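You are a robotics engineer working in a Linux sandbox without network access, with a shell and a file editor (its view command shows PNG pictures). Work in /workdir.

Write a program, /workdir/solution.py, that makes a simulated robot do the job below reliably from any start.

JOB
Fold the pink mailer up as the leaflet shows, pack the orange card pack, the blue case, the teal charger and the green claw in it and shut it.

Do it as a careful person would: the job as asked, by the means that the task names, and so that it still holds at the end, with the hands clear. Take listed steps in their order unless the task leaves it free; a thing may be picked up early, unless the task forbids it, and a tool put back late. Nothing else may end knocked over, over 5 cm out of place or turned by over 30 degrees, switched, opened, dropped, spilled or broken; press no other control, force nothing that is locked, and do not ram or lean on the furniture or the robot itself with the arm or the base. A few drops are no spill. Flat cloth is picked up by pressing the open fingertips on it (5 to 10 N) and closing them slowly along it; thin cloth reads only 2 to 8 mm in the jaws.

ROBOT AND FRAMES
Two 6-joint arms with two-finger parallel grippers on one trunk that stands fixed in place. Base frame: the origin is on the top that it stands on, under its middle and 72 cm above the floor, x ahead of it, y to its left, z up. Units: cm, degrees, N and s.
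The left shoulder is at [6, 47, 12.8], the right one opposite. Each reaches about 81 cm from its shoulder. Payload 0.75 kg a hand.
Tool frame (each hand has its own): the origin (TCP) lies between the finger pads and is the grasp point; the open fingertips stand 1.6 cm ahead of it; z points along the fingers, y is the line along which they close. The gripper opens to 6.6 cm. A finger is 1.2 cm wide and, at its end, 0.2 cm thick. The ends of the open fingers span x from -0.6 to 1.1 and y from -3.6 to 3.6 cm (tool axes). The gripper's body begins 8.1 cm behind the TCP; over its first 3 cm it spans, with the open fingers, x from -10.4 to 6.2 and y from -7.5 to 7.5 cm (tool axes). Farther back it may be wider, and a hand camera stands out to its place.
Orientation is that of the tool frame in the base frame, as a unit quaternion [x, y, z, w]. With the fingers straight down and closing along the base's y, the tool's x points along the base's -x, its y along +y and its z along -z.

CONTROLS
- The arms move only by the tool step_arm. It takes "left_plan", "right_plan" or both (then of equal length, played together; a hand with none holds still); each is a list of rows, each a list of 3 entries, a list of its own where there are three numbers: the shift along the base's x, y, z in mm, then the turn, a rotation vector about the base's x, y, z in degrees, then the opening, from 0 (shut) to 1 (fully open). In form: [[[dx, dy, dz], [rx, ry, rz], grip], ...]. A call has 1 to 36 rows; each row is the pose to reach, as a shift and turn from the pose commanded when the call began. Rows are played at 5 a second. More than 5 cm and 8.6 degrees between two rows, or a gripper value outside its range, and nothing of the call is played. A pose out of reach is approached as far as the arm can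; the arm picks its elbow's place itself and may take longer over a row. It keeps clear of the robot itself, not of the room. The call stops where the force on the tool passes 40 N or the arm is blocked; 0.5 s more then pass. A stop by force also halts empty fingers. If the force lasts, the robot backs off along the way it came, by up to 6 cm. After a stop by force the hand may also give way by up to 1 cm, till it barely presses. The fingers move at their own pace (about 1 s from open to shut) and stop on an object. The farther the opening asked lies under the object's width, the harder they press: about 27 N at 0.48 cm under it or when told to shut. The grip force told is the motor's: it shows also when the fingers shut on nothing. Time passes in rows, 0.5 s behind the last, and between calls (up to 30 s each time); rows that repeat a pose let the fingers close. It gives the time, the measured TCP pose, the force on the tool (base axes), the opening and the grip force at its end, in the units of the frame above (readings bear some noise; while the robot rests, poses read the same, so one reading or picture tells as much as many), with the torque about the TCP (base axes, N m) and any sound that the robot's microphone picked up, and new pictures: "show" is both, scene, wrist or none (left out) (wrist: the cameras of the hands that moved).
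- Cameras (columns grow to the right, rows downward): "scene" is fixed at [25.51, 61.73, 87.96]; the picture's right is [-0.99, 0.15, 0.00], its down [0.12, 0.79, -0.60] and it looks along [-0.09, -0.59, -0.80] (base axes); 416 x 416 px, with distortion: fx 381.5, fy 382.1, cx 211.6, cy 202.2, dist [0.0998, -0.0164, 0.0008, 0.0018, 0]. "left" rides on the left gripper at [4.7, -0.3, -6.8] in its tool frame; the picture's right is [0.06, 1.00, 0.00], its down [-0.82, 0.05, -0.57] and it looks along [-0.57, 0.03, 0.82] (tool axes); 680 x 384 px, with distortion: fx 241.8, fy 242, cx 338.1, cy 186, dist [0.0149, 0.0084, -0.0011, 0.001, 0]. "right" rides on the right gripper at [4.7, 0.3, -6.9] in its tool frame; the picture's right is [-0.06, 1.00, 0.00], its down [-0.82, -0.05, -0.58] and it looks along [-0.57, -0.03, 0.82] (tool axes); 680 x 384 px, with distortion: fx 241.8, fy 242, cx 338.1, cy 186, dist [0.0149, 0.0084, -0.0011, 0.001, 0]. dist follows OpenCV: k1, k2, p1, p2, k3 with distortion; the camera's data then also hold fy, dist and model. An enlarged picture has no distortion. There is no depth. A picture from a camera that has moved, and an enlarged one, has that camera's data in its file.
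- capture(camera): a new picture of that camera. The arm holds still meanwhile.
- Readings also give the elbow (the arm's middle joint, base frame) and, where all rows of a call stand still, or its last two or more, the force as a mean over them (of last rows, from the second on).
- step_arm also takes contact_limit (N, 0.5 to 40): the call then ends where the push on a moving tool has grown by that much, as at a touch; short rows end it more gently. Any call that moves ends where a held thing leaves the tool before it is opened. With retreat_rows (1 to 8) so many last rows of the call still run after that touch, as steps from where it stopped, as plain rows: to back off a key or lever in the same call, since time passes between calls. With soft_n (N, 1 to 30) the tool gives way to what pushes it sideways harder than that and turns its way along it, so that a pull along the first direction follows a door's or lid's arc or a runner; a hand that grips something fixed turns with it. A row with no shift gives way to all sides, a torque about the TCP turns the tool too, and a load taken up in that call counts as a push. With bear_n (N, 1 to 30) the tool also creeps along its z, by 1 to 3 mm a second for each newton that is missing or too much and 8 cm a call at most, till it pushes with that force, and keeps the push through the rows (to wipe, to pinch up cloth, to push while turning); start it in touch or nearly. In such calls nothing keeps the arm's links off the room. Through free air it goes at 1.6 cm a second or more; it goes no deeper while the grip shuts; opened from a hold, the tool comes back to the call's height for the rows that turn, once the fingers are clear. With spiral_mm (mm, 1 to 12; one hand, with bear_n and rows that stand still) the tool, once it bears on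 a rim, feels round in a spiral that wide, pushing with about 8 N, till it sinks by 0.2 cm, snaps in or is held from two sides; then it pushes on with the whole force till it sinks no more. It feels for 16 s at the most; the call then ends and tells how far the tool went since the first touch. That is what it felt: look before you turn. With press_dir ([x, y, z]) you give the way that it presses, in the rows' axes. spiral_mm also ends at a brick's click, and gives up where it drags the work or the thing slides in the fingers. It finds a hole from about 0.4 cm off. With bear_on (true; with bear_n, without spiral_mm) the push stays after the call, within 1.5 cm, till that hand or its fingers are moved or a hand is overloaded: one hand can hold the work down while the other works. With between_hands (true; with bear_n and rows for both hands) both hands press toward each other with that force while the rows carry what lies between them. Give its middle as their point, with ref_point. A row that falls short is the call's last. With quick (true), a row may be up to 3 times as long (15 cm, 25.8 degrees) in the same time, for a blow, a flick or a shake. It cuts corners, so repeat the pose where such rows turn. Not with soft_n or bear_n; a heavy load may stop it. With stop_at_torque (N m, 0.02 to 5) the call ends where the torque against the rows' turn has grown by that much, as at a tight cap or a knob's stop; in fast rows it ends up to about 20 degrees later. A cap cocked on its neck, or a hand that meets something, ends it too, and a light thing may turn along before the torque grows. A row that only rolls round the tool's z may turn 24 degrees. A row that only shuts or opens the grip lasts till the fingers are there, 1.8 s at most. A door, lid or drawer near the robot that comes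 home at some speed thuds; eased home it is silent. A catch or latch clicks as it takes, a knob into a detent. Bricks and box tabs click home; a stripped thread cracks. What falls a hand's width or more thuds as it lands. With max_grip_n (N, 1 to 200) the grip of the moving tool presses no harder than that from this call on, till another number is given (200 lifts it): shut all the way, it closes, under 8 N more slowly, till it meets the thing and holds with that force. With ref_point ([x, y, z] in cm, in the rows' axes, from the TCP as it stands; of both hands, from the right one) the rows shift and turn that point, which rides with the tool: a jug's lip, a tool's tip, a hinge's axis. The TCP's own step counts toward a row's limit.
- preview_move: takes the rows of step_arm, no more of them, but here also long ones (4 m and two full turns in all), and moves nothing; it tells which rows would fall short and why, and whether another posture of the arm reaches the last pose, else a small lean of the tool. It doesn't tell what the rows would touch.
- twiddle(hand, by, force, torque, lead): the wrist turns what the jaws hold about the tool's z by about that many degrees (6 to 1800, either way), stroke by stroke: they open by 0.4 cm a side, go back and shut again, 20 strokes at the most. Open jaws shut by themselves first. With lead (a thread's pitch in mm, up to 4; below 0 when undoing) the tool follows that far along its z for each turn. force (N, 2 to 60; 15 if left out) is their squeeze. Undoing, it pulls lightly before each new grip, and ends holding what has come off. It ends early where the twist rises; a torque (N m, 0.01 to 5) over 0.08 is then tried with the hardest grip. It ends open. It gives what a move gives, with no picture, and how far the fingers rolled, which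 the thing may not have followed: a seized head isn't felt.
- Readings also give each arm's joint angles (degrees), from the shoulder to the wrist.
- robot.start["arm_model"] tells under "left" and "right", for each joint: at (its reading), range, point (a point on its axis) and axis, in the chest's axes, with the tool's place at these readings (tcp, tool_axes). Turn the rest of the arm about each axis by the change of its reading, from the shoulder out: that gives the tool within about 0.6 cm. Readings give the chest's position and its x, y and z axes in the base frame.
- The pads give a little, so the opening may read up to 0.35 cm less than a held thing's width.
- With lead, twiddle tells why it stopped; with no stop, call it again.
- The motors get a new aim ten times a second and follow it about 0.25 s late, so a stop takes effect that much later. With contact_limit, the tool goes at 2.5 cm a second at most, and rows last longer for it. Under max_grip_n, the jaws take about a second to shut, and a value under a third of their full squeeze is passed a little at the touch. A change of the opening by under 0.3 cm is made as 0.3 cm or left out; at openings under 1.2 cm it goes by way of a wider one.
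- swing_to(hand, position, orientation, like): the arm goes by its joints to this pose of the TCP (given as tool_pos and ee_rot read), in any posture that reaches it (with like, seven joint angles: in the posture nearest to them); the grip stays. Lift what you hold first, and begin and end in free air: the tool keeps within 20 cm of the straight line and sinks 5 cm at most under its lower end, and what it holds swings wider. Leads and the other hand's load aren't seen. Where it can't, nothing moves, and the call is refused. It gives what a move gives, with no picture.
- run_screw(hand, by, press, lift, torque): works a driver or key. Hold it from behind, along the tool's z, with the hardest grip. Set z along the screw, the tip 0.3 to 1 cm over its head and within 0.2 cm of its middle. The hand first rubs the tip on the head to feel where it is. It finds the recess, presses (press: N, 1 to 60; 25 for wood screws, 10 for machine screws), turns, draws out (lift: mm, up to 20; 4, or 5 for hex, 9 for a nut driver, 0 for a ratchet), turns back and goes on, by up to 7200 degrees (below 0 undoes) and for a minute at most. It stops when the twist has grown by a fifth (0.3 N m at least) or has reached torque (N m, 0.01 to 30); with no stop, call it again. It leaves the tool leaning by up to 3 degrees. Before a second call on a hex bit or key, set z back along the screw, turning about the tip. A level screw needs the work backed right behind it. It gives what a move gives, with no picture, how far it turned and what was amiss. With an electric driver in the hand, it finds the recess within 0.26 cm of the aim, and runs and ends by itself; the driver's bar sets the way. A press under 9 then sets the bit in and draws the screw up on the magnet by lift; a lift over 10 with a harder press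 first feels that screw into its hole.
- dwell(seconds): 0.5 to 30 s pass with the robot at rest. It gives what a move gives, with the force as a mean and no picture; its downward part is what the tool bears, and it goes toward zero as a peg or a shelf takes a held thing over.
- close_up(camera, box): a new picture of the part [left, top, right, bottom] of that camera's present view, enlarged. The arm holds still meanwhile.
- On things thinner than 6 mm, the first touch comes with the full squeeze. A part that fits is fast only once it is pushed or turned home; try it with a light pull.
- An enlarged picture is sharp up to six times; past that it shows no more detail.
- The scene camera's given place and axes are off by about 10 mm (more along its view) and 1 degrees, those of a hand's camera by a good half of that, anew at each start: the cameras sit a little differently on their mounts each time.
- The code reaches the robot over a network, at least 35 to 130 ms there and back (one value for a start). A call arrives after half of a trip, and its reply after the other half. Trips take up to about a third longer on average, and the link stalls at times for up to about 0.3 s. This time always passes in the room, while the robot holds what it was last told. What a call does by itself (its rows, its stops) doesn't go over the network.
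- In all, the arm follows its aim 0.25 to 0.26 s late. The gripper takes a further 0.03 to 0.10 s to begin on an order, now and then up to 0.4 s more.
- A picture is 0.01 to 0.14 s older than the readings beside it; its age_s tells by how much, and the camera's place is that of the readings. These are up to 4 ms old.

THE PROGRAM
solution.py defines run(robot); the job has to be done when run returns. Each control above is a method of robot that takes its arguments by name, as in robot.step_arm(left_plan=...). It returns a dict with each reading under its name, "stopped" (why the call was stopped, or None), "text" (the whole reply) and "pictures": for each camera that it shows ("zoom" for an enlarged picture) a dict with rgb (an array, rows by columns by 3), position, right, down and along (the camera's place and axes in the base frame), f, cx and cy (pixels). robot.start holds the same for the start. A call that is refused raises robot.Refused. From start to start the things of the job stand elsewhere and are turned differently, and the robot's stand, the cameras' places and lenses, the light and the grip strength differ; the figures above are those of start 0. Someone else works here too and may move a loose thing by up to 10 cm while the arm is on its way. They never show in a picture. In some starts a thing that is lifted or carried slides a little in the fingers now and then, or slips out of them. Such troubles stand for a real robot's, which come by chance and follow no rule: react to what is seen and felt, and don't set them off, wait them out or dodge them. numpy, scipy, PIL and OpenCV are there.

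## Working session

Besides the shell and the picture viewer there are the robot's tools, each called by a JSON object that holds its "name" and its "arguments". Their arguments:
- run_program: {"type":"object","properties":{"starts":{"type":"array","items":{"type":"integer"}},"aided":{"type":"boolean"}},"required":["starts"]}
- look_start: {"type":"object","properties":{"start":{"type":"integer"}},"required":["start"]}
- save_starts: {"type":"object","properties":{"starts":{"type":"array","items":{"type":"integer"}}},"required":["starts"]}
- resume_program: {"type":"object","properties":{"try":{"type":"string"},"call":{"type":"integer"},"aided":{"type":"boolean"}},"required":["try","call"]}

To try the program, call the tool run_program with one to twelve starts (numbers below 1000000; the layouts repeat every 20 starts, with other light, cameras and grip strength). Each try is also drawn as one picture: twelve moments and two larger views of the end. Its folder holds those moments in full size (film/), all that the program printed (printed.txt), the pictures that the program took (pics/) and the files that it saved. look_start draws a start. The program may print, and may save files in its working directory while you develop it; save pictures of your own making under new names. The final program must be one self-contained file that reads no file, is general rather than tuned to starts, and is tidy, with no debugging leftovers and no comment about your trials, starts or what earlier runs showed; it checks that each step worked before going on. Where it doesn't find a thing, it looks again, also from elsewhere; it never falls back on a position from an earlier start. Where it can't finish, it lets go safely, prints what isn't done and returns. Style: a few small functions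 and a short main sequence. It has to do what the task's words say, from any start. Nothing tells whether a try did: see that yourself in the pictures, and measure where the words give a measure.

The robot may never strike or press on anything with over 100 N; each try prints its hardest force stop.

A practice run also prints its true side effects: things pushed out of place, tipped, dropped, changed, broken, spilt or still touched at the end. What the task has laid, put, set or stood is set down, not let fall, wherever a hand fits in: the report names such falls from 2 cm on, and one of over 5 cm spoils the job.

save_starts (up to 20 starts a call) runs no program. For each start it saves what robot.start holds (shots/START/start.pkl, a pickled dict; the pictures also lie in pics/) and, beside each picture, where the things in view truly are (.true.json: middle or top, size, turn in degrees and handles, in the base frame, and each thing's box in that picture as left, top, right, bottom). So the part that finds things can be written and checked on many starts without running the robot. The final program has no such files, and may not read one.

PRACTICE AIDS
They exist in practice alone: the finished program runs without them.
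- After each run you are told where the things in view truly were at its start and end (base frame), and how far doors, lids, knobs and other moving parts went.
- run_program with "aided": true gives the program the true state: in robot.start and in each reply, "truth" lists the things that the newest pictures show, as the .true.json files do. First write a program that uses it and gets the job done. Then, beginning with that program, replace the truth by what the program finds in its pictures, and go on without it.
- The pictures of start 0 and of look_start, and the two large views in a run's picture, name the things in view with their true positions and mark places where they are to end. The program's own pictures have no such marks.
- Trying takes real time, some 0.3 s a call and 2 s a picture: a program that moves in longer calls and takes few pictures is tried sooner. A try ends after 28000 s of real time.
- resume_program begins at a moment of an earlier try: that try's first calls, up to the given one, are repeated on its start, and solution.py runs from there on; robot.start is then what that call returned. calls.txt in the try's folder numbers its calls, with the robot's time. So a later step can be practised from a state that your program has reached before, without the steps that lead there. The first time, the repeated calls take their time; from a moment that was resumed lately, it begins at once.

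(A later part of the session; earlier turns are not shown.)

```bash
cd /workdir; ls; wc -l src/*.py; cat fk.sh; cat e0.py
```

```text
an1.pkl
an1.py
an2.pkl
an2.py
an3.py
an4.py
an5.py
an6.py
an7.py
an8.py
an9.py
blind.py
build.py
cl.sh
ctl.py
dbg.py
dev.py
dev_v1.py
e0.py
e1.py
e10.py
e2.py
e3.py
e4.py
e5.py
e6.py
e7.py
e8.py
e9.py
ed.py
ev.sh
fake.py
fk.sh
fr.py
go.sh
kin.py
kin0.py
lib.py
lib0.py
log.pkl
marks.pkl
mont.py
no.py
pics
pl.py
rect.py
runs
see.py
sh.py
shots
show.py
sim
simlib.py
simrun.py
solution.py
src
src_v1
src_v2
src_v3
st.py
start0
steps.py
t1.py
t10.py
t11.py
t12.py
t13.py
t14.py
t15.py
t2.py
t3.py
t4.py
t5.py
t6.py
t7.py
t8.py
t9.py
tr.py
v
  265 src/a_model.py
  171 src/b_arms.py
  258 src/c_see.py
  199 src/d_cell.py
  314 src/e_plan.py
  290 src/f_fold.py
  270 src/g_pack.py
   95 src/h_job.py
 1862 total
#!/bin/bash
export OMP_NUM_THREADS=1 OPENBLAS_NUM_THREADS=1
printf '%s\n' "$@" | xargs -P2 -n1 python3 /workdir/fake.py 2>&1 | grep -v ^Stopped | sort -n
```

```bash
cd /workdir; cat src/a_model.py src/c_see.py
```

```text
"""Fold the pink mailer, pack the four things in it and shut it.

Lengths are in cm and forces in N. Joint angles are in radians, all other angles in degrees.
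"""
from collections import namedtuple
from contextlib import contextmanager, suppress
from itertools import groupby, product
from typing import Callable, NamedTuple

import cv2
import numpy as np
from scipy.ndimage import gaussian_filter1d, grey_erosion
from scipy.optimize import least_squares
from scipy.spatial.distance import cdist
from scipy.spatial.transform import Rotation


class Failed(Exception):
    """A step did not work."""


# ---------------------------------------------------------------- geometry

X, Y, Z = np.eye(3)


def unit(v):
    v = np.asarray(v, float)
    return v / (np.linalg.norm(v, axis=-1, keepdims=True) + 1e-12)


def turn(vector):
    """Rotation matrix of a rotation vector in degrees."""
    vector = np.asarray(vector, float)
    return Rotation.from_rotvec(vector.reshape(-1, 3), degrees=True).as_matrix().reshape(vector.shape + (3,))


def turn_of(R):
    return Rotation.from_matrix(R).as_rotvec(degrees=True)


def bearing_of(v):
    return np.degrees(np.arctan2(v[1], v[0]))


def sin(degrees):
    return np.sin(np.radians(degrees))


def cos(degrees):
    return np.cos(np.radians(degrees))


# ---------------------------------------------------------------- the arms

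HANDS = LEFT, RIGHT = 'left', 'right'
OTHER = {LEFT: RIGHT, RIGHT: LEFT}
SHOULDER = {LEFT: np.array([6, 47, 12.8]), RIGHT: np.array([6, -47, 12.8])}
UPPER_ARM, CRANK, FOREARM, WRIST = 30.59, np.radians(11.22), 30.0, 19.98
LINKS = np.array([0 * Z, UPPER_ARM * (np.sin(CRANK) * X + np.cos(CRANK) * Z), FOREARM * Z, 0 * Z, WRIST * Z, 0 * Z])
AXES = np.array([Z, Y, Y, Z, Y, Z])
TIP = np.array([0.3, 0, 1.6])       # midway between the fingertips, in the tool frame
OPEN = 6.6
FLIPS = 1, -1                       # the hand works the same when it is rolled by half a turn
# The joints keep to these angles: inside their range, off a straight or folded elbow and off a straight wrist.
LOWEST, HIGHEST = np.radians([[-150, -95, 37, -166, 10, -166], [150, 66, 155, 166, 121, 166]])

# Balls (x, y, z, radius; from TIP) that cover one shut finger, and the rest of the hand.
FINGER = np.array([[0, .1, -.4, .4], [0, .5, -2, 1.1], [-.2, 1, -4, 1.7], [-.4, 1.5, -6.5, 2.4]])
PALM = np.array([[-.2, y, -10.2, 2] for y in (-6, -3, 0, 3, 6)]
                + [[4.3, 0, -9.5, 2], [-5, 0, -13, 3], [-8.2, 0, -12.8, 3.2], [0, 0, -14, 3.4], [0, 0, -18, 3.4], [0, 0, -21.6, 3.6]])

# Where a hand is to be: its TIP, the tool's axes (columns), the opening, the force it pushes with,
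# how far it moves in one row on the way there, the seconds it stays, and how hard it may squeeze.
CREEP, SLOW, STEADY, BRISK = .2, .5, 1.2, 2
Pose = namedtuple('Pose', 'tip R gap force step pause squeeze', defaults=[0 * Z, STEADY, 0, 200])


def pointing(bearing, tilt, roll=0):
    """Tool axes, tilted from straight down toward the bearing. At roll 0 the fingertips are level, at 90 one is above the other."""
    return turn(bearing * Z) @ turn((180 - tilt) * Y) @ turn(roll * Z)


def chain(hand, q):
    """The points and axes of the six joints (the last point is the TCP), and the tool's axes."""
    R, p, points, axes = np.eye(3), SHOULDER[hand] + 0 * q[..., :3], [], []
    for i in range(6):
        R = R @ turn(np.degrees(q[..., i, None]) * AXES[i])
        points.append(p)
        axes.append(R @ AXES[i])
        p = p + R @ LINKS[i]
    return np.stack(points, -2), np.stack(axes, -2), R


def tip_of(hand, q):
    points, _, R = chain(hand, q)
    return points[..., 5, :] + R @ TIP, R


def joints_for(hand, tip, R):
    """Joint angles with the elbow up; out of reach the arm is stretched."""
    wrist = tip - R @ (TIP + WRIST * Z) - SHOULDER[hand]
    bend = np.arccos(np.clip(((wrist ** 2).sum(-1) - UPPER_ARM ** 2 - FOREARM ** 2) / (2 * UPPER_ARM * FOREARM), -1, 1))
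    lean = (np.arctan2(np.hypot(wrist[..., 0], wrist[..., 1]), wrist[..., 2])
            - np.arctan2(FOREARM * np.sin(bend), UPPER_ARM + FOREARM * np.cos(bend)))
    swing = np.arctan2(wrist[..., 1], wrist[..., 0])
    M = turn(-np.degrees(lean + bend)[..., None] * Y) @ turn(-np.degrees(swing)[..., None] * Z) @ R
    return np.stack([swing, lean - CRANK, bend + CRANK, np.arctan2(M[..., 1, 2], M[..., 0, 2]),
                     np.arccos(np.clip(M[..., 2, 2], -1, 1)), np.arctan2(M[..., 2, 1], -M[..., 2, 0])], -1)


def leeway(q):
    """Degrees left to the nearest joint limit, or till the wrist comes over the shoulder."""
    return np.minimum(np.degrees(np.minimum(q - LOWEST, HIGHEST - q)).min(-1), np.degrees(q[..., 1] + q[..., 2] / 2) - 5)


def hand_balls(tip, R, gap):
    """Balls that cover a hand (or one in each of several poses): eight for the fingers, then the rest."""
    finger = FINGER + [0, gap / 2, 0, 0]
    local = np.vstack([finger, finger * [1, -1, 1, 1], PALM])
    centres = tip[..., None, :] + local[:, :3] @ R.swapaxes(-1, -2)
    return np.concatenate([centres, local[:, 3:] + 0 * centres[..., :1]], -1)


def arm_balls(hand, q, gap):
    """Like hand_balls for the postures q, followed by balls for the forearm and the upper arm."""
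    points, axes, R = chain(hand, q)
    shoulder, elbow, wrist = (points[..., [joint], :] for joint in (1, 2, 4))
    share, corner = np.linspace(0, 1, 7)[1:, None], elbow - np.cross(axes[..., [1], :], elbow - shoulder) * np.sin(CRANK)
    centres = np.concatenate([a + (b - a) * share for a, b in ((wrist, elbow), (shoulder, corner))], -2)
    links = np.concatenate([centres, 3.6 + 0 * centres[..., :1]], -1)
    return np.concatenate([hand_balls(points[..., 5, :] + R @ TIP, R, gap), links], -2)


def in_parts(function, rows):
    """The function's results for many rows, worked out a few at a time."""
    return np.concatenate([function(part) for part in np.array_split(rows, 1 + len(rows) // 500)])


def distance(balls, others):
    """The least distance of each ball from any of the others."""
    return in_parts(lambda part: (cdist(part[:, :3], others[:, :3]) - others[:, 3]).min(1) - part[:, 3], balls.reshape(-1, 4)).reshape(balls.shape[:-1])


def as_balls(points, radius):
    return np.c_[points, np.full(len(points), radius)]


POLE = np.array([[0, 0, 1, 5.2], [0, 0, 12, 2]])
ROUND_POLE = np.array([[0, 0, z, 6.8 if z < 20 else 5] for z in range(0, 60, 3)])      # the robot keeps its arms out of this
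BASES = {hand: np.array([[x, y, 0, 10], [x, y, 12, 8], [x - 12, y, 2, 6]]) for hand, (x, y, _) in SHOULDER.items()}


# ---------------------------------------------------------------- the mailer
# Its frame lies under the middle of its floor, with y toward the lid. Parts on the side +x end in '+'.

CARD = 0.3
WALL_Y, LID_Y, TUCK_Y = 6.66, 12.96, 25.94
EAR_X, OUTER_X, TOP_X, INNER_X, END_X, WING_X, WING_END = 10.5, 10.84, 17.13, 17.81, 23.83, 9.7, 15.03
SIDE = {1: '+', -1: '-'}
HALF_UP = 40        # where the back wall comes to rest until a side is locked

# The panel it hangs on, a point of that crease, the way from there into the panel, its outline on the flat blank.
Panel = namedtuple('Panel', 'parent crease outward outline')


def blank_panels():
    def both_sides(half):
        return half + [(-x, y) for x, y in half[::-1]]

    def side(outline, s, t=1):
        return [(s * x, t * y) for x, y in outline][::s * t]

    def band(half):
        return [(x, -y) for x, y in half] + half[::-1]

    ear = [(EAR_X, 6.99), (16.33, 6.99), (16.69, 7.38), (16.69, 11.13), (14.17, 12.5), (EAR_X, 12.77)]
    inner = band([(INNER_X, 6.38), (END_X, 6.06), (END_X, 4.7), (24.08, 4.5), (24.08, 2.5), (END_X, 2.3)])
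    wing = [(WING_X, 13.27), (10.68, 13.46), (12.17, 14.33), (13.6, 16.06), (WING_END, 18.62), (WING_END, 23.3), (WING_X, 25.28)]
    panels = {'floor': (None, 0, Z, both_sides([(OUTER_X, -WALL_Y), (OUTER_X, WALL_Y)])),
              'front': ('floor', WALL_Y, -Y, both_sides([(.4, -11.95), (.9, -12.35), (1.1, -LID_Y), (EAR_X, -LID_Y), (EAR_X, -WALL_Y)])),
              'back': ('floor', WALL_Y, Y, both_sides([(EAR_X, WALL_Y), (EAR_X, LID_Y)])),
              'lid': ('back', LID_Y, Y, both_sides([(WING_X, LID_Y), (WING_X, TUCK_Y)])),
              'tuck': ('lid', TUCK_Y, Y, both_sides([(9.19, TUCK_Y), (9.19, 29.7), (8.55, 30.98), (7.3, 31.6)]))}
    for s, n in SIDE.items():
        panels.update({'outer' + n: ('floor', OUTER_X, s * X, side(band([(OUTER_X, 6.78), (TOP_X, 6.78)]), s)),
                       'top' + n: ('outer' + n, TOP_X, s * X, side(band([(TOP_X, 6.38), (INNER_X, 6.38)]), s)),
                       'inner' + n: ('top' + n, INNER_X, s * X, side(inner, s)),
                       'front ear' + n: ('front', EAR_X, s * X, side(ear, s, -1)),
                       'back ear' + n: ('back', EAR_X, s * X, side(ear, s)),
                       'wing' + n: ('lid', WING_X, s * X, side(wing, s))})
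    return {name: Panel(parent, at * way + CARD / 2 * Z, way, np.float32(outline))
            for name, (parent, at, way, outline) in panels.items()}


PANELS = blank_panels()
SLOTS = [np.float32([(s * 10.145 + a * .225, t * 3.51 + b * 1.36) for a, b in ((-1, -1), (-1, 1), (1, 1), (1, -1))])
         for s in SIDE for t in SIDE]
CHART = np.zeros((800, 800), np.uint8)          # the panels' numbers from 1, on a grid of 1 mm
for number, panel in enumerate(PANELS.values(), 1):
    cv2.fillPoly(CHART, [np.int32(np.round(panel.outline * 10 + 400))], number)


def panel_at(flat):
    """Index of the panel at points of the flat blank, or -1."""
    cell = np.clip(np.round(flat[..., :2] * 10 + 400), 0, 799).astype(int)
    return CHART[cell[..., 1], cell[..., 0]].astype(int) - 1


def along(outline, step):
    """Points along an outline, and its outward normals there."""
    points, normals = [], []
    for a, b in zip(outline, np.roll(outline, -1, 0)):
        count = int(np.linalg.norm(b - a) / step)
        points += [[*(a + (b - a) * (i + .5) / count), 0] for i in range(count)]
        normals += [unit([b[1] - a[1], a[0] - b[0], 0])] * count
    return np.array(points), np.array(normals)


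def panel_edges():
    """Points on the panels' edges, their outward normals, their panels and the panels creased to them (-1 at a cut)."""
    found, names = [], list(PANELS)
    for index, outline in list(enumerate(p.outline for p in PANELS.values())) + [(0, slot) for slot in SLOTS]:
        points, normals = along(outline, .4)
        beyond = [b if b >= 0 and (names[index] == PANELS[names[b]].parent or names[b] == PANELS[names[index]].parent) else -1
                  for b in panel_at(points + .14 * normals)]
        found.append(np.c_[points + CARD / 2 * Z, normals, np.full(len(points), index), beyond])
    found = np.vstack(found)
    return found[:, :3], found[:, 3:6], *found[:, 6:].T.astype(int)


EDGE, EDGE_NORMAL, EDGE_PANEL, EDGE_BEYOND = panel_edges()
RIM = np.flatnonzero(EDGE_BEYOND < 0)[::3]
FACE = np.array([[x, y, CARD / 2] for x in np.arange(-23.25, 24, 1.5) for y in np.arange(-12, 32, 1.5)])
FACE = FACE[panel_at(FACE) >= 0]
FACE_PANEL = panel_at(FACE)


def flat_box(x, y, yaw):
    """The mailer's state: its place on the table, the angle of each crease, and how far it has tipped over backward."""
    return dict(dict.fromkeys(list(PANELS)[1:], 0.), x=x, y=y, yaw=yaw, tipped=0.)


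def frames(box):
    """For each panel, the turn and shift from the flat blank to the base frame."""
    R, tipping = turn([box['yaw'] * Z, -box['tipped'] * X])
    found = {'floor': (R @ tipping, [box['x'], box['y'], 0] + R @ (Y - tipping @ Y) * WALL_Y)}
    folds = turn([np.cross(p.outward, Z) * box[name] for name, p in PANELS.items() if p.parent])
    for (name, panel), fold in zip(list(PANELS.items())[1:], folds):
        R, shift = found[panel.parent]
        found[name] = R @ fold, R @ (panel.crease - fold @ panel.crease) + shift
    return tuple(map(np.array, zip(*found.values())))


def frame_of(box, name):
    return tuple(part[list(PANELS).index(name)] for part in frames(box))


def placed(frame, points, panels):
    return np.einsum('nij,nj->ni', frame[0][panels], points) + frame[1][panels]


def box_balls(box):
    frame = frames(box)
    return as_balls(np.vstack([placed(frame, FACE, FACE_PANEL), placed(frame, EDGE[RIM], EDGE_PANEL[RIM])]), CARD / 2)


# ---------------------------------------------------------------- seeing

class View:
    """A picture and its camera. A hand's camera also has the arm's read angles and its place in the tool frame."""

    def __init__(self, picture, camera, arms, white=1):
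        self.rgb, self.camera = np.float32(picture['rgb']), camera
        self.focal = np.array([picture['f'], picture.get('fy', picture['f'])])
        self.centre = np.array([picture['cx'], picture['cy']])
        self.dist = np.array(picture.get('dist', np.zeros(5)), float)
        axes = Rotation.from_matrix(np.transpose([picture['right'], picture['down'], picture['along']])).as_matrix()
        self.told = self.place = np.array(picture['position'], float), axes
        if camera in HANDS:
            position, R = arms.read_pose(camera)
            self.q, self.gap = arms.read(camera), arms.reading[camera + '_finger_gap']
            self.told = (self.place[0] - position) @ R, R.T @ axes
        smooth = cv2.GaussianBlur(self.rgb, (0, 0), 1)
        red, green, blue = cv2.split(smooth)
        self.hsv = cv2.split(cv2.cvtColor(np.float32(smooth / white), cv2.COLOR_RGB2HSV))
        self.pink = red - green + np.minimum(blue - green, 0)
        self.slope = np.dstack(np.gradient(self.pink)[::-1])
        self.is_pink = cv2.blur(self.pink, (3, 3)) > .16 * cv2.blur(red, (3, 3)) + 2
        self.is_bare = np.float32((self.pink < .06 * red) & (green > .6 * np.percentile(green, 80)))        # light, so no arm hides it
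        self.contrast = np.median(self.pink[self.is_pink]) if self.is_pink.any() else 40

    def true_place(self, mount, offset=None):
        """The camera's place, given the error of its mount (shift and turn) and its arm's joint offsets."""
        position, axes = self.told[0] + mount[:3], turn(mount[3:]) @ self.told[1]
        if self.camera not in HANDS:
            return position, axes
        points, _, R = chain(self.camera, self.q + offset)
        return points[5] + R @ position, R @ axes

    def pixels(self, points, place=None):
        position, axes = place or self.place
        local = (points - position) @ axes
        x, y = np.moveaxis(local[..., :2] / np.maximum(local[..., 2:], 1e-3), -1, 0)
        k1, k2, p1, p2, k3 = self.dist
        r = np.minimum(x * x + y * y, 4)
        scale = 1 + r * (k1 + r * (k2 + r * k3)) + 2 * np.clip(p1 * y + p2 * x, -.1, .1)
        return np.stack([x * scale + p2 * r, y * scale + p1 * r], -1) * self.focal + self.centre

    def scale(self, point):
        """Pixels per cm at a point."""
        return self.focal[0] / max((point - self.place[0]) @ self.place[1][:, 2], .4 * np.linalg.norm(point - self.place[0]))

    def shows(self, pixels):
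        return ((pixels > 2) & (pixels < np.array(self.pink.shape[::-1]) - 3)).all(-1)


def sample(image, pixels):
    return cv2.remap(np.float32(image), np.float32(np.clip(pixels, -9, 9999)), None, cv2.INTER_LINEAR)


def table_grid(low, high, step, height=0.):
    x, y = np.meshgrid(np.arange(low[0], high[0], step), np.arange(low[1], high[1], step))
    return np.dstack([x, y, 0 * x + height])


def best_match(score, grid, shape, size, yaws):
    """Place (x, y, yaw) and worth of the best match on a map of the table; shape weighs points in its own frame."""
    step = grid[0, 1, 0] - grid[0, 0, 0]
    half = int(size / step)
    patch = table_grid([-half] * 2, [half + 1] * 2, 1) * step
    padded, found = np.float32(np.pad(score, half)), []
    for yaw in yaws:
        weights = np.float32(shape(patch @ turn(yaw * Z)))
        _, worth, _, (column, row) = cv2.minMaxLoc(cv2.matchTemplate(padded, weights, cv2.TM_CCORR))
        found.append((worth / weights[weights > 0].sum(), *grid[row, column, :2], yaw))
    return max(found)[1:], max(found)[0]


def spot_blank(views):
    """The rough place of the flat blank, or None."""
    grid = table_grid((-25, -70), (70, 70), 1.)
    pink = np.max([sample(view.is_pink, view.pixels(grid)) for view in views], 0)
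    place, worth = best_match(pink, grid, lambda points: np.where(panel_at(points) >= 0, 1, -.5), 34, range(0, 360, 3))
    return flat_box(*place) if worth > .35 else None


def hidden(frame, points, eye):
    """Which points have a panel between them and the eye."""
    R, shift = frame
    start = np.einsum('pji,pnj->pni', R, points - shift[:, None])
    way = unit(np.einsum('pji,pj->pi', R, eye - shift)[:, None] - start)
    reach = (CARD / 2 - start[..., 2]) / (way[..., 2] + 1e-9)
    hit = panel_at(start + way * reach[..., None]) == np.arange(len(R))[:, None]
    return (hit & (reach > .1) & (reach < np.linalg.norm(points - eye, axis=1))).any(0)


def edges_in(view, frame, place, which=slice(None)):
    """The edges that the view should show: points of the blank, their panels, pixels and outward normals.
    A crease shows where the panel beyond it is turned out of sight."""
    edge, outward, panels, beyond = EDGE[which], EDGE_NORMAL[which], EDGE_PANEL[which], EDGE_BEYOND[which]
    facing = (unit(place[0] - placed(frame, edge, panels)) * frame[0][panels, :, 2]).sum(1)
    flat = edge + CARD / 2 * (np.sign(facing)[:, None] * Z + (beyond >= 0)[:, None] * .6 * outward)
    points = placed(frame, flat, panels)
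    pixels = view.pixels(points, place)
    ahead = view.pixels(placed(frame, flat + .05 * np.cross(Z, outward), panels), place) - pixels
    normals = unit(ahead[:, ::-1] * [-1, 1]) * np.sign(facing)[:, None]
    turned = ((view.pixels(placed(frame, edge + 3 * outward, beyond), place) - pixels) * normals).sum(1) < 0
    seen = view.shows(pixels) & (abs(facing) > .1) & ((beyond < 0) | turned)
    seen[seen] = ~hidden(frame, points[seen], place[0])
    return flat[seen], panels[seen], pixels[seen], normals[seen]


def edge_strength(view, pixels, normals, shifts):
    """How steeply the pink falls off along each normal, at these shifts; about 1 at a clean edge."""
    slope = sample(view.slope, pixels[:, None] + normals[:, None] * shifts[:, None]) / (.27 * view.contrast)
    return -(slope * normals[:, None]).sum(-1) - abs((slope * (normals[:, ::-1] * [-1, 1])[:, None]).sum(-1))


def match_edges(view, frame, place, reach):
    """Like edges_in, but only edges that the picture shows within reach (pixels), at the pixels where it does."""
    flat, panels, pixels, normals = edges_in(view, frame, place)
    if len(flat):
        shifts = np.arange(-reach, reach + .1, .5)
        strength = edge_strength(view, pixels, normals, shifts)
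        rows, best = np.arange(len(flat)), (strength * (1 - .3 * (shifts / reach) ** 2))[:, 1:-1].argmax(1) + 1
        before, peak, after = (strength[rows, best + i] for i in (-1, 0, 1))
        shift = shifts[best] + .5 * np.clip((after - before) / np.maximum(2 * (2 * peak - before - after), 1e-6), -1, 1)
        return tuple(a[peak > .3] for a in (flat, panels, pixels + normals * shift[:, None], normals))
    return flat, panels, pixels, normals


def misfit(view, frame, place, matches):
    flat, panels, pixels, normals = matches
    return ((view.pixels(placed(frame, flat, panels), place) - pixels) * normals).sum(1)


def solve(errors, x, prior, scale):
    """Least squares that shrugs off errors far beyond scale and keeps x near 0 by prior; also the Hessian."""
    base = errors(x)
    J = np.transpose([(errors(x + 1e-3 * step) - base) / 1e-3 for step in np.eye(len(x))])
    new = x
    for _ in range(6):
        weighted = J.T / (1 + ((base + J @ (new - x)) / scale) ** 2)
        hessian = weighted @ J + np.diag((scale / prior) ** 2)
        new = np.linalg.solve(hessian, weighted @ (J @ x - base))
    return new, hessian


def locate_camera(view, box):
    """The camera's place as the blank shows it (in the blank's frame) and the weights of that fix, or None."""
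    def place(x):
        return view.place[0] + x[:3], turn(x[3:]) @ view.place[1]

    frame, x = frames(box), np.zeros(6)
    for reach in 44, 36, 28, 20, 14, 10, 7, 5, 4, 3, 3:
        matches = match_edges(view, frame, place(x), reach)
        x, hessian = solve(lambda x: misfit(view, frame, place(x), matches), x, np.repeat([.8, 3], 3), reach / 6)
    good = (abs(misfit(view, frame, place(x), matches)) < .7).sum()
    if good < max(60, .3 * len(edges_in(view, frame, place(x))[0])):
        return None
    (position, axes), R, shift = place(x), frame[0][0], frame[1][0]
    spread = np.linalg.inv(hessian) + np.diag(np.repeat([.03, .06], 3) ** 2)
    return (position - shift) @ R, R.T @ axes, np.linalg.cholesky(np.linalg.inv(spread)).T


def calibration_from(fixes, box):
    """The blank's place, the joints' offsets and the mounts' errors that explain the cameras' places best."""
    def unpack(x):
        return (flat_box(*(x[:3] + [box['x'], box['y'], box['yaw']])), dict(zip(HANDS, np.radians([x[3:9], x[9:15]]))),
                dict(zip((*HANDS, 'scene'), x[15:].reshape(3, 6))))

    def errors(x):
        blank, offsets, mounts = unpack(x)
        R, found = turn(blank['yaw'] * Z), []
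        for view, (position, axes, weights) in fixes:
            place = view.true_place(mounts[view.camera], offsets.get(view.camera))
            found.append(weights @ np.r_[R @ position + [blank['x'], blank['y'], 0] - place[0], turn_of(R @ axes @ place[1].T)])
        return np.concatenate(found)

    prior = np.r_[9, 9, 9, [2, 1, 1, 4, 3, 4] * 2, [.6, .6, .6, .6, .6, .4] * 2, 1.5, 1.5, 1.5, 1, 1, 1]
    x = np.zeros(len(prior))
    for scale in 30, 10, 4, 2, 2:
        x, _ = solve(errors, x, prior * scale, scale)
    return unpack(x)


def carried_by(*names):
    """For each panel, whether it turns with one of these creases."""
    def carried(name):
        return name in names or name is not None and carried(PANELS[name].parent)

    return np.array([carried(name) for name in PANELS])


def support(views, box, panels):
    """How well the views bear out these panels of the mailer: edges that show count for it, card that is missing against it."""
    frame, total = frames(box), 0
    faces = placed(frame, FACE, FACE_PANEL)[panels[FACE_PANEL]]
    for view in views:
        total -= 2 * sample(view.is_bare, view.pixels(faces)[None]).sum()
        _, _, pixels, normals = edges_in(view, frame, view.place, panels[EDGE_PANEL])
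        if len(pixels):
            strength = edge_strength(view, pixels, normals, np.linspace(-.25, .25, 7) * view.scale(faces[0]))
            total += (np.clip(2 * strength.max(1), 0, 1) - .3).sum()
    return total


def refine(views, box, names, reaches):
    """Fit the mailer's place and these creases to edges within shrinking reaches. Each camera may be turned a little."""
    def unpack(x):
        state = {**box, **{key: box[key] + change for key, change in zip(keys, x)}}
        return state, [(view.place[0], view.place[1] @ turn([*tilt, 0])) for view, tilt in zip(views, x[len(keys):].reshape(-1, 2))]

    def errors(x):
        state, places = unpack(x)
        frame = frames(state)
        return np.concatenate([misfit(view, frame, place, found) / scale for view, place, found, scale in zip(views, places, matches, scales)])

    keys, scales = ['x', 'y', 'yaw', *names], [view.scale([box['x'], box['y'], 3]) for view in views]
    prior = np.r_[3, 3, 9, [.7] * len(names), [.02] * 2 * len(views)]
    x = np.zeros(len(prior))
    for reach in reaches:
        state, places = unpack(x)
        matches = [match_edges(view, frames(state), place, max(2.5, reach * scale)) for view, place, scale in zip(views, places, scales)]
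        x, _ = solve(errors, x, prior, reach / 5)
    return unpack(x)[0]


def rough_place(views, box):
    """The nearby place at which the mailer covers the most pink."""
    places = np.array(list(product(np.arange(-10.5, 11, 1.5), np.arange(-10.5, 11, 1.5), range(-36, 37, 6)))) + [box['x'], box['y'], box['yaw']]
    own = placed(frames(dict(box, x=0, y=0, yaw=0)), FACE, FACE_PANEL)[::3]
    points = own @ turn(places[:, 2:] * Z).swapaxes(1, 2) + places[:, None] * [1, 1, 0]
    cover = sum(sample(1. * view.is_pink - view.is_bare, view.pixels(points)).sum(1) for view in views)
    return {**box, **dict(zip(('x', 'y', 'yaw'), places[cover.argmax()]))}


def scan(views, box, name, margin):
    """Try a crease (or all three of a side) at all angles; it keeps the expected one unless another is better by the margin."""
    panels, whole = carried_by(name), carried_by('floor')
    radius = ((EDGE - PANELS[name].crease) @ PANELS[name].outward)[panels[EDGE_PANEL]].max()
    states = [{**box, name: angle} for angle in np.arange(-100 if box.get(PANELS[name].parent, 0) > 60 else -20, 125, 25 / radius)]
    if name.startswith('outer'):
        states = [{**box, name: angle, 'top' + name[-1]: bend, 'inner' + name[-1]: bend} for angle in range(0, 91, 5) for bend in range(0, 91, 3)]
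    states = sorted(states, key=lambda state: support(views, state, panels))[-12:]
    best = max(states, key=lambda state: support(views, state, whole))
    return best if support(views, best, whole) > support(views, box, whole) + margin else box


def see_mailer(views, box, moved, loose):
    """The mailer's state, given the expected one, the creases that have been worked and those that can move at all."""
    guesses, back = [box], min(box['back'], HALF_UP)
    if back > 15 and 'outer+' in loose and 'outer-' in loose:      # nothing holds the back wall up, and the lid's weight can tip the mailer
        guesses += [guess for tipped in (0, back) if (guess := {**box, 'back': back, 'tipped': tipped}) != box]
    states = [refine(views, start, [], (2.5, 1.8, 1.2, .8, .5)) for guess in guesses for start in (guess, rough_place(views, guess))]
    box = max(states, key=lambda state: support(views, state, carried_by('floor')))
    for name in moved:
        box = scan(views, box, name, 8)
    for name in loose:
        if name not in moved and not name.startswith(('top', 'inner')) and support(views, box, carried_by(name)) < -10:
            box = scan(views, box, name, 30)
    return refine(views, box, loose + ['tipped'] * bool(box['tipped']), (1.2, .8, .6, .4, .4))
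```

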